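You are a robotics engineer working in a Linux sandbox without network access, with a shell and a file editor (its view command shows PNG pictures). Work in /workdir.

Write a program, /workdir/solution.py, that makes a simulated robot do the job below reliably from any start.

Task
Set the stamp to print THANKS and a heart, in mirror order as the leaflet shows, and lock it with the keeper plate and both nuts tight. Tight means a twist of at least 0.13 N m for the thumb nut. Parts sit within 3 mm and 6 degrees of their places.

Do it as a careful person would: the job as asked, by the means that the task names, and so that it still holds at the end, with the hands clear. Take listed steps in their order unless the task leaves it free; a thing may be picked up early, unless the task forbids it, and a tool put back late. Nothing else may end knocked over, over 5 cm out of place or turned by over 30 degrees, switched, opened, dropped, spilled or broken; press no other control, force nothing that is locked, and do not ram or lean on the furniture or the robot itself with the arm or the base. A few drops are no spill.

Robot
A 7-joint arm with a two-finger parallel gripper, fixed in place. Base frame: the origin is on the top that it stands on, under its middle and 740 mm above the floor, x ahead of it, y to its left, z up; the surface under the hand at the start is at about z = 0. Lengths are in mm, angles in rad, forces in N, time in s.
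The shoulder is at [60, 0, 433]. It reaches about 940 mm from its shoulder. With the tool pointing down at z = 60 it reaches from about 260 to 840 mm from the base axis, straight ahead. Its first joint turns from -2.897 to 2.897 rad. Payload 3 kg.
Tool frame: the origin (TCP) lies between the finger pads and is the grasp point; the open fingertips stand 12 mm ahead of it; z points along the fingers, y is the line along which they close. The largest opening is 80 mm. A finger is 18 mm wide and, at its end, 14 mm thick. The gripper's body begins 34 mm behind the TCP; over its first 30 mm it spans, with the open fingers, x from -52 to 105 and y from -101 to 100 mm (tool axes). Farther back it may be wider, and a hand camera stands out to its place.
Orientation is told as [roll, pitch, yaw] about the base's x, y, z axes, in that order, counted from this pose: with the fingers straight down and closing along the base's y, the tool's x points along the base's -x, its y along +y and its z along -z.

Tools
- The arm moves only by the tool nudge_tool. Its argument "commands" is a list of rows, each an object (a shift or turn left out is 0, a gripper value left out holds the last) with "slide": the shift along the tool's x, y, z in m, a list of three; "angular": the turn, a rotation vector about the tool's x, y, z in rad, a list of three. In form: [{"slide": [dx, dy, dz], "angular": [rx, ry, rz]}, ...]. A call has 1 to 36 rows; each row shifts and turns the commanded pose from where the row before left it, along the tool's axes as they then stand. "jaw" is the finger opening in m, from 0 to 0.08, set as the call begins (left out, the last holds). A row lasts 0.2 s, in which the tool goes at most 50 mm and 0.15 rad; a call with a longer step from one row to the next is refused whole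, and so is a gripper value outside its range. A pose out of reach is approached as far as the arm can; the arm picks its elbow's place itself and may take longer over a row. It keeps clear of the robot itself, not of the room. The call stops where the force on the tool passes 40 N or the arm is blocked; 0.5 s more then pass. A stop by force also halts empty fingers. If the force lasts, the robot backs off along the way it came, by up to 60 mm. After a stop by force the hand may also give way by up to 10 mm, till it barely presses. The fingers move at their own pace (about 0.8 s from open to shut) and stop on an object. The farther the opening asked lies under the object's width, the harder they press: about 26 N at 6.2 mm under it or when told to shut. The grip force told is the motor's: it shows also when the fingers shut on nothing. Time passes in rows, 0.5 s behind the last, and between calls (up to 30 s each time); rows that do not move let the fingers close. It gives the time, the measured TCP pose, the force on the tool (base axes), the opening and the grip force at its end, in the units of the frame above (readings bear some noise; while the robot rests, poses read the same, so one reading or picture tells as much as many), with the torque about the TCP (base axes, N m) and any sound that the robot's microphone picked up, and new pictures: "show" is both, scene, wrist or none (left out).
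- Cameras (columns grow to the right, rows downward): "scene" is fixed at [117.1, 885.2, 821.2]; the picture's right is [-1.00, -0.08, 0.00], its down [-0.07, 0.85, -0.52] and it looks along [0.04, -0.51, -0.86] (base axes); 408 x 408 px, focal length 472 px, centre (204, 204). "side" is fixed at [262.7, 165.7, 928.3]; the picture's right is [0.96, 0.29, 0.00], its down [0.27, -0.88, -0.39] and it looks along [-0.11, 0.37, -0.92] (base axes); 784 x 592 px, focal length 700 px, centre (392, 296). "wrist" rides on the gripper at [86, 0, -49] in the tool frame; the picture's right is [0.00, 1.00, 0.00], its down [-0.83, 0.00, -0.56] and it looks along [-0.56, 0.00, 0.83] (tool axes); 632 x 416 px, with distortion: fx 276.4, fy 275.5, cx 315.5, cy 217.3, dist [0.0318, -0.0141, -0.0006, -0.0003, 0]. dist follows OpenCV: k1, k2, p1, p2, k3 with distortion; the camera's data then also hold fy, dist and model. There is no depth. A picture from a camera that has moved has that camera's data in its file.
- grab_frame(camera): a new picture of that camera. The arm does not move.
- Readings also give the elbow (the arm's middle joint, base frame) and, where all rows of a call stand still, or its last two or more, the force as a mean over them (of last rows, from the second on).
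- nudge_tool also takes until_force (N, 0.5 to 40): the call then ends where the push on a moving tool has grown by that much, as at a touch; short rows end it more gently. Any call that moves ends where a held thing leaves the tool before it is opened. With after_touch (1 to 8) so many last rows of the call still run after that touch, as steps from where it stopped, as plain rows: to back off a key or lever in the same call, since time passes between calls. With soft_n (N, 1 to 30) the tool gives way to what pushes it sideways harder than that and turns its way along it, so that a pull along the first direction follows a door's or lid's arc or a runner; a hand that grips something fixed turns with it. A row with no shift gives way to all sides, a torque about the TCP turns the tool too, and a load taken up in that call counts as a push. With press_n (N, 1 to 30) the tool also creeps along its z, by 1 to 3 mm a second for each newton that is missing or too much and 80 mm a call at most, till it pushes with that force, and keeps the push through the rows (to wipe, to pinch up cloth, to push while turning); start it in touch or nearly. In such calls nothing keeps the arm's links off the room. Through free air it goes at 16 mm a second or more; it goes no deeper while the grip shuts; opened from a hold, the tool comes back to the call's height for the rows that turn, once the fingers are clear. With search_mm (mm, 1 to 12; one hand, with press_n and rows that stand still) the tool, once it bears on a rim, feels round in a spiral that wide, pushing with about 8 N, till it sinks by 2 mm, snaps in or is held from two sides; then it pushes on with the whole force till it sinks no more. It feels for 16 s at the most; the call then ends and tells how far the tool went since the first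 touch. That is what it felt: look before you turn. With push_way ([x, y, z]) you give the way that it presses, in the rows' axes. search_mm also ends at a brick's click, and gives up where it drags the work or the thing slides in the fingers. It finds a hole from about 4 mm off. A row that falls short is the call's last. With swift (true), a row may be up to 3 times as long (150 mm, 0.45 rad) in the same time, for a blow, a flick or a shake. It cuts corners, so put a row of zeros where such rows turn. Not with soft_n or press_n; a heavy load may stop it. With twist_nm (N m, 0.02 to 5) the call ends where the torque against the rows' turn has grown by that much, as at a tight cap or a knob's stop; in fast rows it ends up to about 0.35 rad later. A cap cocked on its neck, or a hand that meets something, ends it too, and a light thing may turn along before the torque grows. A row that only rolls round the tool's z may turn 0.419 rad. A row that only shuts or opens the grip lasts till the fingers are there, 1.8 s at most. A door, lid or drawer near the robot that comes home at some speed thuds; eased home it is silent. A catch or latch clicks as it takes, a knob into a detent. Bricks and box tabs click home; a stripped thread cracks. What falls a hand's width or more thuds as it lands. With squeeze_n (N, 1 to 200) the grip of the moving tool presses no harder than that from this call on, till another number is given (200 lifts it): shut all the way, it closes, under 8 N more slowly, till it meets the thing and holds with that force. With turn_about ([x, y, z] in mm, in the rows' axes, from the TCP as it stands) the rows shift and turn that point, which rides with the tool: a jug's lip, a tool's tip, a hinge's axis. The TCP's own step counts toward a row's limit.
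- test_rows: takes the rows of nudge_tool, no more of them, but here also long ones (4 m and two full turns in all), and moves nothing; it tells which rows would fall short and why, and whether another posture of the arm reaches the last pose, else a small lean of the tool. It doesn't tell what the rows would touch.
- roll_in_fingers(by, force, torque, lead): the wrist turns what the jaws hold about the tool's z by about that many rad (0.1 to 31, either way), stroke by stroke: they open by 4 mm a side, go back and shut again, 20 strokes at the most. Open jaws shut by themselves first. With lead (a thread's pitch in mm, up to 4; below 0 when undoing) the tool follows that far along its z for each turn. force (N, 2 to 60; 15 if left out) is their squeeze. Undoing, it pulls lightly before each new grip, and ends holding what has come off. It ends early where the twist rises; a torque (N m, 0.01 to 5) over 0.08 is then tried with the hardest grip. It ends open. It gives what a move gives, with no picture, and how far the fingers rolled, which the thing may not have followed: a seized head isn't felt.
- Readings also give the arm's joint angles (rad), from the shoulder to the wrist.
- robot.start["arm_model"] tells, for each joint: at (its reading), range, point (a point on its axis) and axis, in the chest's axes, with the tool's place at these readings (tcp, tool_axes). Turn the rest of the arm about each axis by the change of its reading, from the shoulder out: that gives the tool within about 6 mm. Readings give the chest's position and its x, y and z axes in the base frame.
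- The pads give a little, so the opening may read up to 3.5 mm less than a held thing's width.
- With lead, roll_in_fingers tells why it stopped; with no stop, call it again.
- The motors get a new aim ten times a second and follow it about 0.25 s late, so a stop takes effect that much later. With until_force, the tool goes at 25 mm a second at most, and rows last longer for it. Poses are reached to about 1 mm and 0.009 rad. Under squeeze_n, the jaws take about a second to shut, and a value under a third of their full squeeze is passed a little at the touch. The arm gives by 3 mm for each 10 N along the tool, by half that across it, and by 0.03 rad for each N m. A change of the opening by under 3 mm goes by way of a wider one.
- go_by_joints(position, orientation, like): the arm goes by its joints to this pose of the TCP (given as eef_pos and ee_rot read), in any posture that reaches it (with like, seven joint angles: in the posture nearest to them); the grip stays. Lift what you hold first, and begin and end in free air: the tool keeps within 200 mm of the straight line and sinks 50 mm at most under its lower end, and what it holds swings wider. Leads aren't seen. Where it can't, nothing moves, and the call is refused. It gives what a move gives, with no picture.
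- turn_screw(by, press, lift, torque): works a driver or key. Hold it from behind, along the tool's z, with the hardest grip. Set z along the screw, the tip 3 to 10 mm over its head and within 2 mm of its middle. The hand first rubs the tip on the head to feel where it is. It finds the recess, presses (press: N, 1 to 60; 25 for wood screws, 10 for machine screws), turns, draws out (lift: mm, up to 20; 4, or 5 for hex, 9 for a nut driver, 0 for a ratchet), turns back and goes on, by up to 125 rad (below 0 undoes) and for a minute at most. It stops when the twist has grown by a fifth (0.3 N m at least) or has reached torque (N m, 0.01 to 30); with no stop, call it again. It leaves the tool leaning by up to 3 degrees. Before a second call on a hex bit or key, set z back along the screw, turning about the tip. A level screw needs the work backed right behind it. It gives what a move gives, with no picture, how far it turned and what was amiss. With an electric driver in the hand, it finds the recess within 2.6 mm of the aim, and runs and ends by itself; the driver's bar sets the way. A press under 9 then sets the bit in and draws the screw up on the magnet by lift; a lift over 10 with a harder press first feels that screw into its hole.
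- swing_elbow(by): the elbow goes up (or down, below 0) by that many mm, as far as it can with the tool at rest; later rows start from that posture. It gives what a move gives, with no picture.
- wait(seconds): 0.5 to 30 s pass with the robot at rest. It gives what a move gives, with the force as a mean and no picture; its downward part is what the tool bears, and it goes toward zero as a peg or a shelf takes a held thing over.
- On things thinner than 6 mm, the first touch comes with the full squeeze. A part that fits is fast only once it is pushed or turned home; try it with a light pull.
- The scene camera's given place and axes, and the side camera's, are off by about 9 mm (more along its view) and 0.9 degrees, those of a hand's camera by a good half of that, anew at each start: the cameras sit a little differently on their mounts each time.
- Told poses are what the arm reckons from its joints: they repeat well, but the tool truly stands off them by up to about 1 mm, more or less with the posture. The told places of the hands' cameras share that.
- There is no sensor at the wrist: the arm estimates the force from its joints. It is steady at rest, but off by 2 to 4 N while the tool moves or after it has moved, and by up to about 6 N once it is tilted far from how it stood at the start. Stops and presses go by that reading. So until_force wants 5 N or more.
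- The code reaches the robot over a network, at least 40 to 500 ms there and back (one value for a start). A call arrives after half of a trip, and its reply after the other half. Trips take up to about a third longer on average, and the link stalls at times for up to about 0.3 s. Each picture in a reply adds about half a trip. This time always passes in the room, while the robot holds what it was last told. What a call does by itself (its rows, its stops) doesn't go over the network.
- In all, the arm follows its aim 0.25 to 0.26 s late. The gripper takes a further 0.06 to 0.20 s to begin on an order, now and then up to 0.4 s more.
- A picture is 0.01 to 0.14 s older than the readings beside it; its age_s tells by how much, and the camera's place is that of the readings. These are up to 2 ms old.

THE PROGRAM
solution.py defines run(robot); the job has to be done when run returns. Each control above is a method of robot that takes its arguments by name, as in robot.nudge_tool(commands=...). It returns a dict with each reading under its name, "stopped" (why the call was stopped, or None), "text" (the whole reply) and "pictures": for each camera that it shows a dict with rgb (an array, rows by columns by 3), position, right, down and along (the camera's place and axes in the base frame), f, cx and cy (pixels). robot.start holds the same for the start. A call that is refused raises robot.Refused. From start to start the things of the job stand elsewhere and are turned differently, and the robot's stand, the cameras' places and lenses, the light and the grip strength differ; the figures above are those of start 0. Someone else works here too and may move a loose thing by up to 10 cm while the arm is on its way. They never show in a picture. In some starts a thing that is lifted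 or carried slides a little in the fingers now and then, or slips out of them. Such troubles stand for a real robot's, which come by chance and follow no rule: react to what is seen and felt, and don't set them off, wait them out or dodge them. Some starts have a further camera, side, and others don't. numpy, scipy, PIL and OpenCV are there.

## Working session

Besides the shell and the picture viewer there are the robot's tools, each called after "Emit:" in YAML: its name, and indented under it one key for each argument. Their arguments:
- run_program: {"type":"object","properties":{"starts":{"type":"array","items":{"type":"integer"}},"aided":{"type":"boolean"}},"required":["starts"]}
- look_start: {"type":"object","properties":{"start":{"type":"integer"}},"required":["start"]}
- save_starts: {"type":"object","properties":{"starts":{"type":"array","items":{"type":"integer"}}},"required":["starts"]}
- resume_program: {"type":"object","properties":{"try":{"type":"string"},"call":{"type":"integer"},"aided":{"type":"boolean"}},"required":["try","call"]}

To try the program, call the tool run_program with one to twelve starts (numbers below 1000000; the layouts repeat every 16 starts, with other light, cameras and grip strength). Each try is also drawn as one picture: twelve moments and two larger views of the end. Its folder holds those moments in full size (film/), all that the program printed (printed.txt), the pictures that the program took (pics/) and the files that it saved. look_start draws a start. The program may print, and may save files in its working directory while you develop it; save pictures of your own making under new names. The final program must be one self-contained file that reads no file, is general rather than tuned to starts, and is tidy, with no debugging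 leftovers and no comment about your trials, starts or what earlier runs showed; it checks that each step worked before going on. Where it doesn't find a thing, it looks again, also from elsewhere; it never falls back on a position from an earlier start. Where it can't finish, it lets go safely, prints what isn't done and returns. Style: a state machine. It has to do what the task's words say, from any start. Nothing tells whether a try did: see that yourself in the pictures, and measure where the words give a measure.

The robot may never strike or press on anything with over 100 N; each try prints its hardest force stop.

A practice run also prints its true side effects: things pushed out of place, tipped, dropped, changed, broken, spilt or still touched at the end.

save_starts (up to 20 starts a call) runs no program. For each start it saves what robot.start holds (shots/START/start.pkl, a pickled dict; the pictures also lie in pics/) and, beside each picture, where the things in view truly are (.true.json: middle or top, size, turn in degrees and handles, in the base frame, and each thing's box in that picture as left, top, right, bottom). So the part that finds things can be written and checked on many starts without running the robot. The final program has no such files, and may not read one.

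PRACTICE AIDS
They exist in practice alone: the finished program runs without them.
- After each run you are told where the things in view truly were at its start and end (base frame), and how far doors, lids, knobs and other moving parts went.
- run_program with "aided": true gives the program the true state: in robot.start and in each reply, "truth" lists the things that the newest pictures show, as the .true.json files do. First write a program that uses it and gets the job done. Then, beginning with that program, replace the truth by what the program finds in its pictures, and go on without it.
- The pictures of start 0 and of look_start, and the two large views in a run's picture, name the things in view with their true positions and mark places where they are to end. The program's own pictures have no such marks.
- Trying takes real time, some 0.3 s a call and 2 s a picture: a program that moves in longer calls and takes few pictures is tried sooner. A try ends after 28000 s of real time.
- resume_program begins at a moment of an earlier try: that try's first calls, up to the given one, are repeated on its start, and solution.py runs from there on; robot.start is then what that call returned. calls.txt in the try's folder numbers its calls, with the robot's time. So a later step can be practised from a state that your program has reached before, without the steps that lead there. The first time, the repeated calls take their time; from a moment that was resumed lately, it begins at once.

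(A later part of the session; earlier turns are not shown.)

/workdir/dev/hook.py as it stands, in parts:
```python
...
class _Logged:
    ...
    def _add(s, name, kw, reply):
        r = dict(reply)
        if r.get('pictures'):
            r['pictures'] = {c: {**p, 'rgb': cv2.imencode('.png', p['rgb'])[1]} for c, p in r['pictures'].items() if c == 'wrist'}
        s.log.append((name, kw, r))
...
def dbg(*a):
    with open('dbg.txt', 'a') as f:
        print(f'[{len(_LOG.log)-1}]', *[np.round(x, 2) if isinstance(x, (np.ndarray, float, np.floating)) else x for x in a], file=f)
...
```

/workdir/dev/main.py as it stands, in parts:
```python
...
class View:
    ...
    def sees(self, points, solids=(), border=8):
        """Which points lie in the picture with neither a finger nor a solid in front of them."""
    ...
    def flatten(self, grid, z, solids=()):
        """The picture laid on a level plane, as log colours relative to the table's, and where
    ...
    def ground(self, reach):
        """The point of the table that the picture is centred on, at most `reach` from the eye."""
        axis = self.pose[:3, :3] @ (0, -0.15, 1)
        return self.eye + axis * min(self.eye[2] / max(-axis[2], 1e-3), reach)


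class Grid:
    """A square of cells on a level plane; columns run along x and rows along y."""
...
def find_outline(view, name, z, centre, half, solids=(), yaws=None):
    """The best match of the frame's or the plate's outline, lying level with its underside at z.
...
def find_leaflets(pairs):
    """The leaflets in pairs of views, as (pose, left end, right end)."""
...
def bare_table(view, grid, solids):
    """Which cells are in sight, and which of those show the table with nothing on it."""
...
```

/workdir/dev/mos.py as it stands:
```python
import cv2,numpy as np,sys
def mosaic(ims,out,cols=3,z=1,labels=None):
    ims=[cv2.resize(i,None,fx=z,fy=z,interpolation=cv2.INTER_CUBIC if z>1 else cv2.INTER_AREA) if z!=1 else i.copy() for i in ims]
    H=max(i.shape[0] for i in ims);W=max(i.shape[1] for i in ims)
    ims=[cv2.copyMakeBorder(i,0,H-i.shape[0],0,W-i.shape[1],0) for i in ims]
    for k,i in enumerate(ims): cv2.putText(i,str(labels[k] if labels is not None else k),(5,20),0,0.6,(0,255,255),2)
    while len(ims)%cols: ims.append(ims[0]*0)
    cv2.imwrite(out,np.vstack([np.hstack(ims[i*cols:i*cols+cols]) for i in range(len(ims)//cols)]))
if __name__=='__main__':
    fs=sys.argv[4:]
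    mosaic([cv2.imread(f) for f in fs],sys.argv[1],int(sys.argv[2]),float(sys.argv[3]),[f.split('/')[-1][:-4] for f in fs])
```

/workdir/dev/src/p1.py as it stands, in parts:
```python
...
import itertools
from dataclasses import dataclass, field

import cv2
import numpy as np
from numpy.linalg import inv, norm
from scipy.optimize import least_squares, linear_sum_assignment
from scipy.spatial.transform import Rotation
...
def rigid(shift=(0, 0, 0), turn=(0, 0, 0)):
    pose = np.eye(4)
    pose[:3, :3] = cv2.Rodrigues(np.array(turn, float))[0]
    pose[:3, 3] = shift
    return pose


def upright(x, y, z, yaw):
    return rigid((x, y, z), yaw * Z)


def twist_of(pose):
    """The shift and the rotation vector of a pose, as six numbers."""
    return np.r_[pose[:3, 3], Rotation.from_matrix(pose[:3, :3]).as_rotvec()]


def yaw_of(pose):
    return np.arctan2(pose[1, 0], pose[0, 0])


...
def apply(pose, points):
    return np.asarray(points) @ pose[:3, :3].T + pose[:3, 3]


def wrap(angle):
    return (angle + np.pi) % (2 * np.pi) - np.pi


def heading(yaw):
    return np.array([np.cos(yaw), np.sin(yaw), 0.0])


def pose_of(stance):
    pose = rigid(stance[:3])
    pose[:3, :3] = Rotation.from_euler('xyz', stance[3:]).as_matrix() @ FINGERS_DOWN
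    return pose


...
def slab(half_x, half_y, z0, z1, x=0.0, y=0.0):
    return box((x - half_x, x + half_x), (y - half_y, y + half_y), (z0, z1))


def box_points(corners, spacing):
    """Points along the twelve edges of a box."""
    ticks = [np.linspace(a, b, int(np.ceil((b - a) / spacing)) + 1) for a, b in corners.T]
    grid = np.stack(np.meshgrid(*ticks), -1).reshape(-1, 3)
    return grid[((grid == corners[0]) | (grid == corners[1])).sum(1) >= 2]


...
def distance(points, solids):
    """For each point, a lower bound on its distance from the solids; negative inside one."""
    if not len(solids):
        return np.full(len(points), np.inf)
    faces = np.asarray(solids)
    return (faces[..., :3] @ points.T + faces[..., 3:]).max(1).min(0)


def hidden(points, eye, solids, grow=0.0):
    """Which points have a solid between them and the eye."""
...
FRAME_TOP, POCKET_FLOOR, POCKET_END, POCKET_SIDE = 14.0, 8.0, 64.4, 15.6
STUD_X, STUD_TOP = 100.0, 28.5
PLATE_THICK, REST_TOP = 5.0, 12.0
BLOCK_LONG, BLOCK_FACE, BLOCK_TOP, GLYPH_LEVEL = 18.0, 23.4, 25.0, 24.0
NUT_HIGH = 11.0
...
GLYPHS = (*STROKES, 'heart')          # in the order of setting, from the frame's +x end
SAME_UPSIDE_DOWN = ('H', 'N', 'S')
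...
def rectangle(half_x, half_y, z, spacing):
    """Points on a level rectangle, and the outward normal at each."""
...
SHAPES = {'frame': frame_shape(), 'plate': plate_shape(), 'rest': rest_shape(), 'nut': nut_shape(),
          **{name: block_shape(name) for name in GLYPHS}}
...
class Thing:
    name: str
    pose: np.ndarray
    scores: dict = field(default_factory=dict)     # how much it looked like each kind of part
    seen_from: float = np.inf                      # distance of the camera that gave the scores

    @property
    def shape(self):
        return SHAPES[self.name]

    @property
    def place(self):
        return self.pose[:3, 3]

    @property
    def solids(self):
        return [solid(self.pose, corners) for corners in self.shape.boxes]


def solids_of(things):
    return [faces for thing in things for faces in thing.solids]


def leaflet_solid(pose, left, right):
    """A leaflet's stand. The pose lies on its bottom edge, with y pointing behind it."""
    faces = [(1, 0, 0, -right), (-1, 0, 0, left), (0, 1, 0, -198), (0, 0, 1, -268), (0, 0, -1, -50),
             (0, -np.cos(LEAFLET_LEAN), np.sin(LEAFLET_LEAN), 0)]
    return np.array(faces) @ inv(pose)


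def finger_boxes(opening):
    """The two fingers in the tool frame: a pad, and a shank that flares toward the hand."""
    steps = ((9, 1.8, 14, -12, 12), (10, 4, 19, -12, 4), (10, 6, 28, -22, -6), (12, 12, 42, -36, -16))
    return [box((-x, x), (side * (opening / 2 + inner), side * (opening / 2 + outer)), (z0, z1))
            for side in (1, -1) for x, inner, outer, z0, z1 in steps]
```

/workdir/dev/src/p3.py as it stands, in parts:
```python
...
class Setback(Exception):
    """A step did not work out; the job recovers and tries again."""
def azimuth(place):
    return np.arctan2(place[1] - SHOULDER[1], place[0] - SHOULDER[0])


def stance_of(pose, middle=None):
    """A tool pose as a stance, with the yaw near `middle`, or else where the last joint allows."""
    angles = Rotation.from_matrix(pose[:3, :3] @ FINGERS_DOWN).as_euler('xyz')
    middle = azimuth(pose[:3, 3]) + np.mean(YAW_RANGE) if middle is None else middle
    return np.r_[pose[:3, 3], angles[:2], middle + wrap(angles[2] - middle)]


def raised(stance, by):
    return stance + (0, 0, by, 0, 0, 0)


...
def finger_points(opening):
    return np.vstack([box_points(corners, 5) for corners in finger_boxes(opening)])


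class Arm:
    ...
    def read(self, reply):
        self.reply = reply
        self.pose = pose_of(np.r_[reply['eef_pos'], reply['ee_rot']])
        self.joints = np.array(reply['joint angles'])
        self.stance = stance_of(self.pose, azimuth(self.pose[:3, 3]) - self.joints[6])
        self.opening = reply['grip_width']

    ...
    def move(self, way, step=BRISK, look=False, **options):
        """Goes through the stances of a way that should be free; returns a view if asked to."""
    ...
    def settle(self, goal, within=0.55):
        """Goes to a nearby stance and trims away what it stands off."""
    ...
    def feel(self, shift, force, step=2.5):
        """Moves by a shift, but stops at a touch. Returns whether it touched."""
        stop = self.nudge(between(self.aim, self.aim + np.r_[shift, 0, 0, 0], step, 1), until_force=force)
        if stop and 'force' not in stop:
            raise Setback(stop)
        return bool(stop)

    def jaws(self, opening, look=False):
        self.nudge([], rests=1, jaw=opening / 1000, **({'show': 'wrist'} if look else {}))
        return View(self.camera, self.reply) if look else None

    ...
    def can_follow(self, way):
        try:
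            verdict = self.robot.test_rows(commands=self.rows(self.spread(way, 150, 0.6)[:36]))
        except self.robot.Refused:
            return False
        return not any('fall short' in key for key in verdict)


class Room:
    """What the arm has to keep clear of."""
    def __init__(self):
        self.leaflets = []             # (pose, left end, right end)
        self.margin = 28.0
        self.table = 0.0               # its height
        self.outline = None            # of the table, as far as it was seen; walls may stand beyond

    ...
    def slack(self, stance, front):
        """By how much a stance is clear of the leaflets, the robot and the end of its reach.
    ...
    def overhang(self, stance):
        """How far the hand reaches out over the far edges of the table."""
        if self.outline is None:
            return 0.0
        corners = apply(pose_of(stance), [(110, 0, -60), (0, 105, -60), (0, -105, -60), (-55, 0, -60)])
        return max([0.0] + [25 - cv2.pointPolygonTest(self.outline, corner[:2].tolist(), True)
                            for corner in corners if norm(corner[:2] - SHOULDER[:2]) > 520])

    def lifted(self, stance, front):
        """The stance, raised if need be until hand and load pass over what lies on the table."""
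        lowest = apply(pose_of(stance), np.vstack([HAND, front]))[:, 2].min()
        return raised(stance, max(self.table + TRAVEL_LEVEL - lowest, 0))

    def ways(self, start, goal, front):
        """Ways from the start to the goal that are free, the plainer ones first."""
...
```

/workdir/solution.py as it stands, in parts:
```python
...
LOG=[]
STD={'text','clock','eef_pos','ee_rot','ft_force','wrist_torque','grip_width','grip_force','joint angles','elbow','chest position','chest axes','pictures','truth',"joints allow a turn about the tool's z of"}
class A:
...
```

```bash
cd /workdir; python3 - <<'E'
s=open('dev/src/p1.py').read()
s=s.replace("from dataclasses import dataclass, field\n","from dataclasses import dataclass, field\nfrom enum import Enum, auto\n").replace("import least_squares, linear_sum_assignment","import least_squares")
s=s.replace("""    seen_from: float = np.inf                      # distance of the camera that gave the scores
""","""    seen_from: float = np.inf                      # distance of the camera that gave the scores
    measured: bool = False                         # its model was fitted to a close view
""")
open('dev/src/p1.py','w').write(s)
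E
cat > dev/src/p4.py <<'E'
# ---------------------------------------------------------------------------------------------
# Grips and places
# ---------------------------------------------------------------------------------------------

FLIP = upright(0, 0, 0, np.pi)
BLOCK_PITCH = 18.1
ENTRY_GAP = 2.5                        # a block goes in this far from its neighbour, then slides up
NUT_START = 25.1                       # height of a nut's underside where it meets the thread
NUT_HOLD = 15.0                        # height of the TCP over a gripped nut's underside
CLOSE_VIEW = 270.0                     # a camera this near tells glyphs and edges for sure


@dataclass(eq=False)
class Grip:
    hold: np.ndarray                   # the tool's pose in the part's frame
    width: float                       # what the shut fingers read
    opening: float
    direct: bool                       # the part can go to its place in this grip
    cost: float


def hold(x, height, pitch, turn):
    """A tool pose over a part, with the lowest corner of the pads as high as for no pitch."""
    lift = 12 * (np.cos(pitch) - 1) + 9 * abs(np.sin(pitch))
    return upright(x, 0, 0, turn) @ pose_of([0, 0, height + lift, 0, pitch, 0])


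def grips_for(name):
    pitches, quarters = (0, 0.25, -0.25, 0.5, 0.72), np.arange(4) * np.pi / 2
    if name == 'plate':
        return [Grip(hold(x, 12.5, 0, turn), 43.4, opening, True, abs(x) / 10 + (60 - opening) / 8)
                for x in (0, 15, -15) for turn in (0, np.pi) for opening in (60, 52)]
    if name == 'nut':
        return [Grip(hold(0, NUT_HOLD - bool(pitch), pitch, turn), 21.3, opening, not pitch,
                     3 * abs(pitch) + (38 - opening) / 8)
                for pitch in pitches for turn in np.arange(12) * np.pi / 6 for opening in (38, 29)]
    grips = []
    for pitch, turn, skew, height, gap in itertools.product(pitches, quarters, (0, 0.3, -0.3), (21, 27.5), (18, 9)):
        across = abs(np.sin(turn)) > 0.5
        direct = not (pitch or skew or across)
        width = 17.7 if across else 21.7
        grips.append(Grip(hold(-2 * direct, height, pitch, turn + skew), width, width + gap + 18 * abs(skew), direct,
                          3 * abs(pitch) + 5 * abs(skew) + (height - 21) / 4 + (18 - gap) / 8))
    return grips


def viewpoints(camera, point, distance_away, pitches=(0.15, 0.45, -0.15)):
    """Stances from which the hand camera has the point just above the middle of its picture."""
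    for pitch, turn in itertools.product(pitches, np.linspace(*YAW_RANGE, 15)[1:-1]):
        stance = np.array([0, 0, 0, 0, pitch, azimuth(point) + turn])
        stance[:3] = point - apply(pose_of(stance) @ camera.mount, distance_away * np.array([0, -0.08, 1]))
        yield stance


# ---------------------------------------------------------------------------------------------
# The job
# ---------------------------------------------------------------------------------------------

class State(Enum):
    SURVEY = auto()
    CALIBRATE = auto()
    CHOOSE = auto()
    APPROACH = auto()
    SEARCH = auto()
    GRIP = auto()
    PUT_ASIDE = auto()
    SET_BLOCK = auto()
    SET_PLATE = auto()
    SET_NUT = auto()
    TIGHTEN = auto()
    INSPECT = auto()
    RECOVER = auto()
    GIVE_UP = auto()
    END = auto()


class Job:
    """Each state is the method of its name, and returns the next state."""

    def __init__(self, robot):
        self.robot, self.arm, self.room = robot, Arm(robot), Room()
        self.camera = self.arm.camera
        self.pairs = []                # stereo pairs of the survey
        self.frame = self.plate = self.rest = None
        self.bare = None               # a grid, and each cell's distance from clutter
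        self.loose = []                # blocks and nuts that lie about
        self.built = {}                # glyph, 'plate' or a stud's x: the part's pose in the frame
        self.tight = set()
        self.wanted = self.stud = self.part = self.grip_plan = None
        self.held = None               # the pose, in the tool frame, of the part in the fingers
        self.last_seen = None
        self.searched, self.failed_grips, self.setbacks = [], [], 0

    def run(self):
        state = State.SURVEY
        while state is not State.END:
            dbg('STATE', state.name, self.wanted, self.arm.reply['clock'])
            try:
                state = getattr(self, state.name.lower())()
            except (Setback, self.robot.Refused) as trouble:
                print(f'{state.name} ({self.wanted}): {trouble}')
                dbg('SETBACK', trouble)
                self.setbacks += 1
                if state is State.GIVE_UP:
                    break
                state = State.RECOVER if self.setbacks < 6 else State.GIVE_UP

    # -- what is where ------------------------------------------------------------------------

    def built_things(self):
        return [Thing(key if key in SHAPES else 'nut', self.frame.pose @ pose) for key, pose in self.built.items()]

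    def obstacles(self, but=None):
        things = [self.frame, self.rest, *self.built_things(), *self.loose]
        if 'plate' not in self.built and not (self.held is not None and self.wanted == 'plate'):
            things.append(self.plate)
        return solids_of(thing for thing in things if thing is not but)

    def load_solids(self, view):
        return [] if self.held is None else Thing(self.part.name, view.tool @ self.held).solids

    def measure(self, view, thing):
        """Fits a block or nut that a close view shows, on whichever surface suits it best."""
        top = thing.place + (NUT_HIGH if thing.name == 'nut' else GLYPH_LEVEL) * Z
        ray = (top - view.eye) / (top - view.eye)[2]
        others = solids_of([self.frame, *self.built_things()]) + self.load_solids(view)
        fits = []
        for level in (0, POCKET_FLOOR, FRAME_TOP, REST_TOP + PLATE_THICK, FRAME_TOP + PLATE_THICK):
            guess = Thing(thing.name, rigid(ray * level) @ thing.pose)
            under = distance(guess.place[None], solids_of([self.frame, self.plate, self.rest]))[0]
            if not level or under < 8:
                hiding = others if level != POCKET_FLOOR else others[1:]
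                fits.append(fit([view], guess, LEVEL, hiding))
        best = max(fits, key=lambda f: f.support)
        dbg('   measure', thing.name, thing.scores[thing.name], best.pose[:3, 3], np.degrees(yaw_of(best.pose)), [round(float(f.support), 2) for f in fits])
        if best.support > 0.5:
            thing.pose, thing.measured = best.pose, True

    def note(self, view):
        """Updates the list of loose parts from a view."""
        built = [faces - (0, 0, 0, 2) for faces in solids_of(self.built_things())]
        screens = self.room.screens + built + self.load_solids(view)
        grid = Grid(view.ground(600), min(view.eye[2], 420), 1)
        found = [thing for finder in (find_blocks, find_nuts) for thing in finder(view, grid, self.room.table, screens)]
        for thing in found:
            if thing.seen_from < CLOSE_VIEW:
                self.measure(view, thing)
        for old in list(self.loose):
            away = norm(view.eye - old.place)
            corners = apply(old.pose, box_points(slab(13, 13, 10, 24), 30))
            in_view = view.sees(corners, screens).all() and (np.abs(old.place[:2] - grid.centre) < grid.half - 25).all()
            twins = [new for new in found if norm(new.place[:2] - old.place[:2]) < 16]
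            same_glyph = old.name != 'nut' and any(new.measured and new.name == old.name for new in found)
            if twins and not twins[0].measured and old.seen_from < away:
                found.remove(twins[0])
            elif twins or (old.measured and same_glyph) or (in_view and away < CLOSE_VIEW):
                self.loose.remove(old)
        self.loose += [thing for thing in found if thing.measured or thing.seen_from > 0.75 * CLOSE_VIEW]

    def refit(self, view, thing, others):
        """Corrects the frame or the plate from a view; false if it isn't where it was."""
        others = self.room.screens + others + solids_of(self.loose) + self.load_solids(view)
        seen = fit([view], thing, (1.5, 1.5, 0.05, 1e-4, 1e-4, 0.02), others, reach=5)
        dbg('   refit', thing.name, twist_of(inv(thing.pose) @ seen.pose) * (1, 1, 1, 57, 57, 57), seen.support)
        if seen.support > 0.5:
            thing.pose = upright(*seen.pose[:2, 3], thing.place[2], yaw_of(seen.pose))
        return seen.support > 0.5

    def refit_frame(self, view):
        covers = self.built_things() + [self.plate] * (self.wanted != 'plate' and 'plate' not in self.built)
        return self.refit(view, self.frame, solids_of(covers))

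    def locate_frame(self):
        """Looks at the whole frame, wherever near its last place it now stands."""
        for away in (220, 330):
            view = self.look_at(self.frame.place, away)
            if self.refit_frame(view):
                return view
            yaw = yaw_of(self.frame.pose)
            score, pose = find_outline(view, 'frame', self.room.table, self.frame.place, 130, self.room.screens,
                                       yaw + np.arange(-np.pi / 2, np.pi / 2, 0.035))
            before, self.frame.pose = self.frame.pose, pose
            if score > 0.4 and self.refit_frame(view):
                return view
            self.frame.pose = before
        raise Setback('the frame is not where it was')

    # -- getting about ------------------------------------------------------------------------

    def front(self, opening=None):
        points = [box_points(corners, 30) for corners in finger_boxes(opening or self.arm.opening)]
        if self.held is not None:
            points += [apply(self.held, box_points(corners, 30)) for corners in self.part.shape.boxes]
        return np.vstack(points)

    def way_to(self, goal, onward=(), opening=None):
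        """A way to the goal that is free and that the arm can follow, and then onward; or None."""
        for way in itertools.islice(self.room.ways(self.arm.stance, goal, self.front(opening)), 3):
            if self.arm.can_follow([*way, *onward]):
                return way
        return None

    def follow(self, way, look=False, **options):
        return self.arm.move(way, BRISK if self.held is None else CARRYING, look, **options)

    def go(self, goal, look=False):
        way = self.way_to(goal)
        if way is None:
            raise Setback('no free way')
        return self.follow(way, look)

    def look_at(self, point, away, yaw=None, pitches=(0.15, 0.45, -0.15)):
        """A view of a point, from the free stance whose yaw is nearest to the one given."""
        front, options = self.front(), []
        for stance in viewpoints(self.camera, point, away, pitches):
            stance = self.room.lifted(stance, front)
            eye = (pose_of(stance) @ self.camera.mount)[:3, 3]
            if self.room.slack(stance, front) > 0 and not hidden(point[None] + 20 * Z, eye, self.room.screens)[0]:
                turn = stance[5] - self.arm.stance[5] if yaw is None else wrap(stance[5] - yaw)
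                options.append((abs(turn) + 2 * abs(stance[4] - pitches[0]) + self.room.overhang(stance) / 10, stance))
        for _, stance in sorted(options, key=lambda option: option[0])[:8]:
            way = self.way_to(stance)
            if way is not None:
                return self.follow(way, look=True)
        raise Setback('no stance to look from')

    def rise(self, height, look=False):
        return self.follow([raised(self.arm.aim, height)], look)

    # -- states: finding out how things stand -------------------------------------------------

    def survey(self):
        """Looks over the table from above the leaflets, until frame, plate and a leaflet are found."""
        self.arm.move([np.r_[self.arm.aim[:2], 400, self.arm.aim[3:]]], jaw=0.004)
        scene = self.robot.start['pictures']['scene']
        middle = scene['position'] - scene['along'] * scene['position'][2] / scene['along'][2]
        bearing, radius, best, done = azimuth(middle), 430.0, {}, []
        for count, offset in enumerate((0, 0, -0.5, 0.5, -1.0, 1.0, -1.5, 1.5, -2.0, 2.0)):
            station = np.clip(bearing + offset, -2.3, 1.85)
            if count >= 4 and len(best) == 2 and self.room.leaflets:
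                break
            if all(abs(station - other) > 0.22 for other in done):
                done.append(station)
                self.pairs.append(self.stereo_pair(station, radius + 20 * (self.setbacks % 3)))
            if count >= 3:
                self.room.leaflets = find_leaflets(self.pairs)
                best = self.find_frame_and_plate()
            elif not count:
                score, pose = find_outline(self.pairs[-1][0], 'plate', REST_TOP, self.pairs[-1][0].ground(600), 340)
                if score > 0.6:
                    bearing = azimuth(pose[:3, 3]) + 0.1
                    radius = np.clip(norm((pose[:3, 3] - SHOULDER)[:2]), 430, 500)
        if len(best) < 2:
            raise Setback('frame and plate were not both found')
        self.frame, self.plate = best['frame'], best['plate']
        dbg('   found', self.frame.place, self.plate.place, [(p[:2, 3].round(), round(np.degrees(yaw_of(p))), round(l), round(r)) for p, l, r in self.room.leaflets])
        return State.CALIBRATE

    def stereo_pair(self, bearing, radius):
        def stance(bearing, radius):
            return np.r_[SHOULDER[:2] + radius * heading(bearing)[:2], 400, 0, 0.3, bearing]

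        arc = [stance(b, radius) for b in np.linspace(azimuth(self.arm.aim), bearing, 5)[1:]]
        way = [s + (self.arm.aim - stance(azimuth(self.arm.aim), radius)) * share
               for s, share in zip(arc, (0.75, 0.5, 0.25, 0))]
        return self.arm.move(way, look=True), self.arm.move([stance(bearing, radius + 60)], look=True)

    def find_frame_and_plate(self):
        found = {}
        for name, z in (('plate', REST_TOP), ('frame', 0)):
            screens = [faces - (0, 0, 0, 10) for faces in self.room.solids + solids_of(found.values())]
            score, pose = max((find_outline(view, name, z, view.ground(600), 340, screens) for view, _ in self.pairs),
                              key=lambda match: match[0])
            dbg('   outline', name, score, pose[:3, 3])
            if score > 0.6:
                found[name] = Thing(name, pose)
        return found

    def calibrate(self):
        """Views the frame from all sides to learn how the camera sits, then maps the table."""
        far = [view for pair in self.pairs for view in pair]
        turns = [yaw_of(self.frame.pose) + quarter * np.pi / 2 for quarter in range(4)]
        turns.sort(key=lambda yaw: stance_of(upright(*self.frame.place, yaw) @ rigid(turn=np.pi * Y))[5])
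        near = [self.look_at(self.frame.place, 200, yaw, pitches)
                for yaw, pitches in zip(turns, itertools.cycle([(0, 0.3), (0.4, 0.15)]))]
        self.room.table, agreeing = calibrate(self.camera, far + near, [self.frame, self.plate], self.room.screens)
        dbg('   mount', self.camera.mount[:3, 3], self.room.table, agreeing, self.frame.place, np.degrees(yaw_of(self.frame.pose)))
        if agreeing < 5:
            raise Setback('the views of the frame do not agree')
        self.camera.mount_error, self.room.margin = 1.0, 14.0
        self.room.leaflets = find_leaflets(self.pairs) or self.room.leaflets
        dbg('   leaflets', [apply(p, [(l, 0, 0), (r, 0, 0)])[:, :2].round().ravel() for p, l, r in self.room.leaflets])
        if self.room.leaflets:
            pose, *_ = min(self.room.leaflets, key=lambda l: distance(self.frame.place[None], [leaflet_solid(*l)])[0])
            if np.cos(yaw_of(pose) - yaw_of(self.frame.pose)) < 0:
                self.frame.pose = self.frame.pose @ FLIP
        self.rest = Thing('rest', self.plate.pose @ rigid(-REST_TOP * Z))
        self.map_table(far)
        for view in far + near:
            self.note(view)
        dbg('   loose', [(t.name, t.place[:2].round().tolist(), t.measured) for t in self.loose])
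        return State.CHOOSE

    def map_table(self, views):
        patches = [view.flatten(Grid(self.frame.place, 200, 4), 0, self.room.screens) for view in views]
        self.camera.table_colour += np.median(np.vstack([colours[seen] for colours, seen in patches]), 0)
        grid = Grid(self.frame.place, 700, 4)
        seen, bare = np.sum([bare_table(view, grid, self.room.screens) for view in views], 0)
        bare = cv2.morphologyEx(((bare > 0) & (2 * bare >= seen)).astype(np.uint8), cv2.MORPH_OPEN, np.ones((3, 3)))
        regions = cv2.connectedComponents(bare)[1]
        around = apply(self.frame.pose, rectangle(160, 70, 0, 10)[0])
        table = np.isin(regions, grid.read(regions, around)) & (bare > 0)
        self.bare = grid, grid.step * cv2.distanceTransform(table.astype(np.uint8), cv2.DIST_L2, 5)
        if table.any():
            self.room.outline = cv2.convexHull(grid.place(*np.nonzero(table)).astype(np.float32))

    def choose(self):
        """The next step of the leaflet that is not done."""
        step = next((key for key in (*GLYPHS, 'plate', STUD_X, -STUD_X) if key not in self.built), None)
        if step is None:
            self.stud = next((x for x in (STUD_X, -STUD_X) if x not in self.tight), None)
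            return State.INSPECT if self.stud is None else State.TIGHTEN
        self.wanted, self.stud = (step, None) if step in SHAPES else ('nut', step)
        return State.APPROACH

    def step_done(self):
        self.searched, self.failed_grips, self.setbacks, self.last_seen = [], [], 0, None
        return State.CHOOSE

    # -- states: picking up -------------------------------------------------------------------

    def place_of(self, name):
        """Where a part belongs, as a pose in the frame."""
        if name == 'plate':
            return rigid(FRAME_TOP * Z)
        if name == 'nut':
            return rigid((self.stud, 0, NUT_START))
        x = POCKET_END - BLOCK_LONG / 2 - 0.1 - BLOCK_PITCH * GLYPHS.index(name)
        if name == GLYPHS[-1]:
            x = (self.built[GLYPHS[-2]][0, 3] - BLOCK_LONG / 2 - POCKET_END) / 2
        return rigid((x, 0, POCKET_FLOOR))

    def stances_at_place(self, name, grip_hold):
        """The free stances that bring a part, in the given hold, to its place."""
        turns = {'nut': np.arange(12) * np.pi / 6, 'plate': (0, np.pi)}.get(name, (0,))
        stances = [stance_of(self.frame.pose @ self.place_of(name) @ upright(0, 0, 0, t) @ grip_hold) for t in turns]
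        return [stance for stance in stances if self.room.slack(stance, self.front()) > 0]

    def finger_room(self, part, grip, pose):
        points = apply(pose @ grip.hold, np.vstack([finger_points(grip.opening), HAND]))
        return min(distance(points, self.obstacles(but=part)).min(), points[:, 2].min() - self.room.table + 1)

    def grip_options(self, part):
        """The grips that have room, best first, as (grip, the part's pose, the tool's stance)."""
        options = []
        poses = [part.pose, part.pose @ FLIP][:1 + (part.name in SAME_UPSIDE_DOWN)]
        for grip, pose in itertools.product(grips_for(part.name), poses):
            stance = stance_of(pose @ grip.hold)
            tried = sum(norm((stance - old) * (1, 1, 1, 40, 40, 40)) < 12 for old in self.failed_grips)
            options.append((grip.cost + 8 * (not grip.direct) + 6 * tried + 0.3 * abs(stance[5] - self.arm.stance[5]),
                            grip, pose, stance))
        options.sort(key=lambda option: option[0])
        late = []
        for _, grip, pose, stance in options:
            if self.room.slack(stance, self.front(grip.opening)) < 0 or self.finger_room(part, grip, pose) < 1.5:
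                continue
            if self.room.overhang(stance) or (grip.direct and not self.stances_at_place(part.name, grip.hold)):
                late.append((grip, pose, stance))
            else:
                yield grip, pose, stance
        yield from sorted(late, key=lambda option: self.room.overhang(option[2]))

    def candidate(self):
        """The loose part that is most likely the wanted one."""
        if self.wanted == 'plate':
            return self.plate
        goal = apply(self.frame.pose, self.place_of(self.wanted)[:3, 3])
        named = [thing for thing in self.loose if thing.name == self.wanted]
        return min(named, key=lambda t: norm(t.place - goal) / 1000 - t.scores[t.name] - t.measured, default=None)

    def approach(self):
        """Hovers over the wanted part, ready to grip, and looks whether it is still there."""
        part = self.candidate()
        if part is None:
            return State.SEARCH
        self.last_seen = part.place
        for grip, pose, stance in itertools.islice(self.grip_options(part), 25):
            way = self.way_to(raised(stance, 50), [stance], max(grip.opening, self.arm.opening))
            if way is not None:
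                break
        else:
            raise Setback('no grip has room')
        dbg('   grip', stance, grip.direct, grip.opening, grip.cost, len(way))
        view = self.follow(way, look=True, jaw=grip.opening / 1000)
        if part is self.plate:
            if not self.refit(view, part, []):
                return State.SEARCH
        else:
            self.note(view)
            if part in self.loose:
                self.loose.remove(part)
            part = self.candidate()
            if part is None or not part.measured:
                return State.APPROACH
        turns = [FLIP] * (part.name in SAME_UPSIDE_DOWN) + [upright(0, 0, 0, yaw_of(pose) - yaw_of(part.pose))] * (part.name == 'nut')
        for now in [part.pose] + [part.pose @ turn for turn in turns]:
            moved = twist_of(inv(pose) @ now)
            if norm(moved[:3]) < 10 and norm(moved[3:]) < 0.2 and self.finger_room(part, grip, now) > 1 \
                    and self.room.slack(stance_of(now @ grip.hold), self.front()) > -3:
                part.pose, self.part, self.grip_plan = now, part, grip
                return State.GRIP
        return State.APPROACH

    def search(self):
        raise Setback('not found')

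    def grip(self):
        """Goes down round the part, shuts the fingers and checks that it is between them."""
        grip, part = self.grip_plan, self.part
        stance = stance_of(part.pose @ grip.hold, self.arm.stance[5])
        self.failed_grips.append(stance)
        self.arm.settle(raised(stance, 26), 1.0)
        if self.arm.feel((0, 0, -26), 7):
            raise Setback('the fingers met something on the way down')
        self.arm.settle(stance, 0.8)
        self.arm.jaws(0)
        dbg('   shut', self.arm.stance - stance, self.arm.opening, self.arm.reply['grip_force'])
        if abs(self.arm.opening - grip.width) > 1.5:
            raise Setback(f'the fingers shut to {self.arm.opening} mm')
        self.failed_grips.pop()
        held = inv(grip.hold)
        held[[0, 2], 3] = (inv(self.arm.pose) @ part.pose)[[0, 2], 3]
        self.held = held
        if part in self.loose:
            self.loose.remove(part)
        if not grip.direct:
            return State.PUT_ASIDE
        return {'plate': State.SET_PLATE, 'nut': State.SET_NUT}.get(part.name, State.SET_BLOCK)

    def check_load(self, view):
        """Measures how the part sits in the fingers. Returns how far it has tipped in them."""
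        part = Thing(self.part.name, view.tool @ self.held)
        leeway = (3, 0.3, 3, 0.005, 0.1, 0.005)
        seen = fit([view], part, leeway, reach=5)
        dbg('   load', twist_of(inv(part.pose) @ seen.pose) * (1, 1, 1, 57, 57, 57), seen.support, self.arm.opening)
        if seen.support < 0.5:
            raise Setback('the part is not in the fingers as it was')
        self.held = inv(view.tool) @ seen.pose

    def release(self, opening):
        self.arm.jaws(opening)
        self.part.pose, self.held = self.arm.pose @ self.held, None

    def free_places(self):
        """Spots of bare table near the frame, the handiest first."""
        grid, room = self.bare
        points = grid.points(self.room.table)[(room > 30).ravel()][::7]
        radius = norm((points - SHOULDER)[:, :2], axis=1)
        points = points[(radius > 360) & (radius < 680) & (distance(points + 5 * Z, self.obstacles()) > 42)]
        cost = norm(points - self.frame.place, axis=1) + 0.5 * norm(points - self.arm.stance[:3], axis=1) \
            - np.minimum(distance(points + 60 * Z, self.room.solids), 130)
        return points[np.argsort(cost)]

    def put_aside(self):
        """Stands the held part on a free spot, from where it can be gripped squarely."""
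        now = self.arm.pose @ self.held
        for point, turn in itertools.product(self.free_places()[:300:10], (0, 0.6, -0.6, 1.3, -1.3, 2.2, -2.2)):
            pose = upright(*point, yaw_of(now) + turn + azimuth(point) - azimuth(now[:3, 3]))
            stance = stance_of(pose @ inv(self.held))
            if self.room.slack(stance, self.front(45)) > 10:
                way = self.way_to(raised(stance, 50), [stance])
                if way is not None:
                    break
        else:
            raise Setback('no free spot')
        dbg('   aside', point, stance)
        self.follow([*way, raised(stance, 12)])
        self.arm.feel((0, 0, -20), 5)
        self.release(self.arm.opening + 12)
        self.part.pose = upright(*self.part.place[:2], self.room.table, yaw_of(self.part.pose))
        self.loose.append(self.part)
        self.rise(40)
        return State.APPROACH

    # -- states: building ---------------------------------------------------------------------

    def carry_over(self, offset):
        """Brings the load to an offset from its place and measures it and the frame there.
        Returns a function that gives the stance for any offset from that place."""
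        name = self.part.name
        options = self.stances_at_place(name, inv(self.held))
        if not options:
            raise Setback('no room for the hand at the frame')
        stance = min(options, key=lambda s: abs(s[5] - self.arm.stance[5]) + 0.7 * abs(s[5] - azimuth(s) - 0.8))
        turn = yaw_of(inv(self.frame.pose) @ pose_of(stance) @ self.held)

        def stance_at(dx, dy, dz, yaw=0.0):
            pose = self.frame.pose @ self.place_of(name) @ upright(dx, dy, dz, turn + yaw)
            return stance_of(pose @ inv(self.held), stance[5])

        view = self.go(stance_at(*offset), look=True)
        self.check_load(view)
        if not self.refit_frame(view):
            self.locate_frame()
            return self.carry_over(offset)
        return stance_at

    def load_in_frame(self):
        return inv(self.frame.pose) @ self.arm.pose @ self.held

    def set_block(self):
        """Lowers the block into the pocket beside the row, slides it up and checks where it sits."""
        name = self.part.name
        gap = ENTRY_GAP * (name != GLYPHS[-1])
        stance_at = self.carry_over((-gap, 0, 38))
        for dx, dy in ((0, 0), (0, 0.8), (0, -0.8), (-0.8, 0), (0.8, 0)):
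            self.arm.settle(stance_at(dx - gap, dy, 28 if not gap else 9))
            dbg('   above', self.load_in_frame()[:3, 3], np.degrees(yaw_of(self.load_in_frame())))
            touched = self.arm.feel((0, 0, POCKET_FLOOR - 3 - self.load_in_frame()[2, 3]), 6)
            dbg('   down', touched, self.load_in_frame()[:3, 3], self.arm.reply['ft_force'])
            if self.load_in_frame()[2, 3] < POCKET_FLOOR + 2:
                break
        else:
            raise Setback('the block does not go into the pocket')
        if gap:
            self.arm.move([np.r_[stance_at(0, 0, 0)[:2], self.arm.stance[2] + 0.7, self.arm.aim[3:]]], SLOW)
            self.arm.settle(np.r_[stance_at(0, 0, 0)[:2], self.arm.aim[2:]])
        dbg('   slid', self.load_in_frame()[:3, 3], self.arm.reply['ft_force'])
        self.release(33)
        self.built[name] = rigid(np.r_[(inv(self.frame.pose) @ self.part.pose)[:2, 3], POCKET_FLOOR])
        view = self.rise(60, look=True)
        self.check_row(view)
        return self.step_done()

    def check_row(self, view):
        self.refit_frame(view)
        things = self.built_things()
        for thing in things:
            seen = fit([view], thing, (1.5, 1, 0.05, 1e-3, 1e-3, 0.03), solids_of(t for t in things if t is not thing) + self.frame.solids[1:])
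            local = inv(self.frame.pose) @ seen.pose
            dbg('   row', thing.name, local[:3, 3], np.degrees(yaw_of(local)), seen.support)
            if seen.support > 0.5:
                self.built[thing.name] = local

    def set_plate(self):
        """Lowers the plate over the blocks and the studs."""
        stance_at = self.carry_over((0, -60, 34))
        self.follow([stance_at(0, 0, 30)])
        for dx, dy in ((0, 0), (0, 0.9), (0, -0.9), (-0.9, 0), (0.9, 0)):
            self.arm.settle(stance_at(dx, dy, 22))
            dbg('   above', self.load_in_frame()[:3, 3], np.degrees(yaw_of(self.load_in_frame())))
            touched = self.arm.feel((0, 0, -25), 6)
            dbg('   down', touched, self.load_in_frame()[:3, 3], self.arm.reply['ft_force'], self.arm.reply['wrist_torque'])
            if self.load_in_frame()[2, 3] < FRAME_TOP + 2:
                break
        else:
            raise Setback('the plate does not go down')
        self.release(56)
        self.built['plate'] = rigid(FRAME_TOP * Z)
        self.rise(50)
        view = self.look_at(self.frame.place, 200)
        self.refit_frame(view)
        seen = fit([view], Thing('plate', self.frame.pose @ self.built['plate']), FREE, solids_of(self.built_things()[:7]))
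        dbg('   plate', twist_of(inv(self.frame.pose) @ seen.pose) * (1, 1, 1, 57, 57, 57), seen.support)
        return self.step_done()

    def set_nut(self):
        """Sets the nut on its stud."""
        stance_at = self.carry_over((0, 0, 22))
        self.arm.settle(stance_at(0, 0, 6))
        touched = self.arm.feel((0, 0, -10), 6)
        dbg('   down', touched, self.load_in_frame()[:3, 3], self.arm.reply['ft_force'], self.arm.reply['wrist_torque'])
        return State.END

    def recover(self):
        return State.GIVE_UP

    def give_up(self):
        return State.END


def run(robot):
    Job(robot).run()
E
cat > dev/mk.sh <<'E'
#!/bin/bash
# dev build by default; "final" strips the debug lines
cd /workdir
if [ "$1" = final ]; then cat dev/src/p?.py | grep -v '^\s*dbg(' > solution.py
else cat dev/src/p?.py dev/hook.py > solution.py; fi
python3 -m py_compile solution.py && wc -l solution.py
E
chmod +x dev/mk.sh; dev/mk.sh
```

```text
1522 solution.py
```

Emit:
run_program:
  starts: [13]

```text
start 13: the program ran to its end; ended at 164 s after 87 calls; force stops 0; side effects: ts n is still touched; picture: runs/008_start13/film.png
truly, at the start (base frame, mm): stamp frame middle [506.0, 245.0, 14.0], turned 5.0 degrees; letter t block middle [355.0, 368.0, 13.0], turned 129.0 degrees; letter h block middle [700.0, 309.0, 13.0], turned -146.0 degrees; letter a block middle [444.0, 75.0, 13.0], turned 31.0 degrees; letter n block middle [791.0, 169.0, 13.0], turned 40.0 degrees; letter k block middle [518.0, 344.0, 13.0], turned -123.0 degrees; letter s block middle [614.0, 361.0, 13.0], turned 98.0 degrees; heart block middle [347.0, 289.0, 13.0], turned 78.0 degrees; keeper plate middle [490.0, 154.0, 15.0], turned 0.0 degrees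; thumb nut middle [340.0, 240.0, 6.0], turned -133.0 degrees; thumb nut middle [681.0, 158.0, 6.0], turned -42.0 degrees; plate rest middle [490.0, 154.0, 6.0], turned 0.0 degrees
truly, at the end (base frame, mm): stamp frame middle [506.0, 245.0, 14.0], turned 5.0 degrees; letter t block middle [561.0, 249.0, 21.0], turned 5.0 degrees; letter h block middle [543.0, 248.0, 21.0], turned 5.0 degrees; letter a block middle [525.0, 246.0, 21.0], turned 5.0 degrees; letter n block middle [506.0, 245.0, 53.0], turned -176.0 degrees; letter k block middle [518.0, 344.0, 13.0], turned -123.0 degrees; letter s block middle [614.0, 361.0, 13.0], turned 98.0 degrees; heart block middle [347.0, 289.0, 13.0], turned 78.0 degrees; keeper plate middle [490.0, 154.0, 15.0], turned 0.0 degrees; thumb nut middle [340.0, 240.0, 6.0], turned -133.0 degrees; thumb nut middle [681.0, 158.0, 6.0], turned -42.0 degrees; plate rest middle [490.0, 154.0, 6.0], turned 0.0 degrees; leaflet middle [436.0, 521.0, 133.0], turned 2.0 degrees; low diamond tile middle [140.0, 249.0, 7.0], turned -7.0 degrees; tall diamond tile middle [140.0, 169.0, 11.0], turned 2.0 degrees; tall diamond tile middle [140.0, 329.0, 11.0], turned 5.0 degrees
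SET_BLOCK (N): the part is not in the fingers as it was
```

```bash
cd /workdir; cat runs/008_start13/dbg.txt | cut -c1-220 | grep -v "measure\|STATE" | head -70; tail -4 runs/008_start13/dbg.txt; python3 dev/mos.py pics/a.png 2 1 $(ls runs/008_start13/pics/*wrist.png | tail -2)
```

```text
[7]    outline plate 0.82 [491.46 154.85  12.  ]
[7]    outline frame 0.85 [503.46 246.85   0.  ]
[7]    found [503.46 246.85   0.  ] [491.46 154.85  12.  ] [(array([-24., 397.]), 3, 242, 662), (array([ -2., 378.]), 0, -317, 103)]
[15]    mount [ 84.45  -2.   -46.81] -0.06 20 [506.15 245.17  -0.06] 4.53
[15]    leaflets [array([216., 414., 654., 433.]), array([-315.,  384.,  105.,  384.])]
[15]    loose [('H', [701.0, 309.0], False), ('nut', [680.0, 158.0], False), ('N', [791.0, 170.0], False), ('heart', [347.0, 289.0], False), ('A', [443.0, 75.0], True), ('S', [614.0, 362.0], True), ('T', [354.0, 369.0], 
[16]    grip [353.76 369.06  20.94   0.     0.     1.97] False 45.1 1.5 3
[21]    shut [ 0.07  0.35 -0.14  0.   -0.    0.  ] 21.7 24.3
[22]    aside [446.15 317.17  -0.06] [446.09 317.48  20.8    0.     0.     1.76]
[27]    grip [446.91 314.98  20.94   0.     0.     2.06] True 39.7 0.0 3
[29]    grip [446.84 315.26  20.94  -0.     0.     1.76] True 39.7 0.0 3
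[36]    shut [-0.64  0.01 -0.64  0.    0.   -0.  ] 21.7 24.4
[38]    load [-0.25  0.11  0.8  -0.04 -0.24  0.02] 0.8 21.7
[38]    refit frame [-0.14  0.01  0.    0.    0.   -0.18] 0.8
[40]    above [53.2   0.25 16.9 ] 0.26
[41]    down True [52.81  0.38  8.5 ] [-0.3, -1.1, 0.1]
[43]    slid [55.17 -0.27  9.5 ] [-0.1, 0.3, -0.3]
[45]    refit frame [ 0.26  0.02  0.01  0.   -0.    0.21] 0.93
[45]    row T [54.97 -0.27  8.  ] 0.05 0.98
[46]    grip [702.58 310.    20.94   0.     0.     0.61] True 39.7 0.0 3
[51]    shut [ 0.34 -0.83 -0.04  0.    0.    0.  ] 21.7 23.4
[53]    load [ 0.67 -0.01  0.72  0.06  0.71  0.01] 0.91 21.7
[53]    refit frame [-0.23 -0.1   0.01 -0.   -0.    0.07] 0.88
[54]    above [34.96 -0.23 17.35] 0.06
[55]    down True [35.04 -0.04  9.15] [0.2, -0.6, -0.1]
[57]    slid [36.95 -0.4   9.95] [0.0, -0.2, -0.8]
[59]    refit frame [ 0.08  0.06  0.01  0.   -0.   -0.14] 0.92
[59]    row T [54.89 -0.32  8.  ] -0.72 0.84
[59]    row H [36.43 -0.4   8.  ] 0.05 0.99
[60]    grip [441.64  73.73  20.94  -0.     0.     0.52] True 39.7 0.0 3
[68]    shut [-0.41  0.14  0.16  0.01 -0.    0.  ] 21.7 23.7
[70]    load [-0.21  0.08  1.02 -0.02 -0.03  0.01] 0.76 21.7
[70]    refit frame [-0.22 -0.18  0.01 -0.    0.    0.04] 0.82
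[72]    above [16.31 -0.31 16.92] -0.05
[73]    down True [16.13 -0.09  8.92] [-0.1, -1.6, 1.4]
[75]    slid [19.44 -0.05  9.82] [1.2, -0.7, -0.5]
[77]    refit frame [ 0.28  0.04  0.01 -0.   -0.    0.  ] 0.95
[77]    row T [56.27 -0.19  8.  ] -0.51 0.98
[77]    row H [38.13 -0.25  8.  ] 0.38 0.98
[77]    row A [19.63 -0.33  8.  ] -0.05 0.96
[78]    grip [792.8  171.34  20.94   0.     0.     0.79] True 39.7 0.0 3
[85]    shut [-0.38 -0.23 -0.04  0.   -0.   -0.  ] 21.7 24.0
[87]    load [-1.01  0.12 -0.21 -0.03  1.84 -0.01] 0.36 21.3
[87] SETBACK the part is not in the fingers as it was
[87]    load [-1.01  0.12 -0.21 -0.03  1.84 -0.01] 0.36 21.3
[87] SETBACK the part is not in the fingers as it was
[87] STATE RECOVER N 164.0
[87] STATE GIVE_UP N 164.0
```

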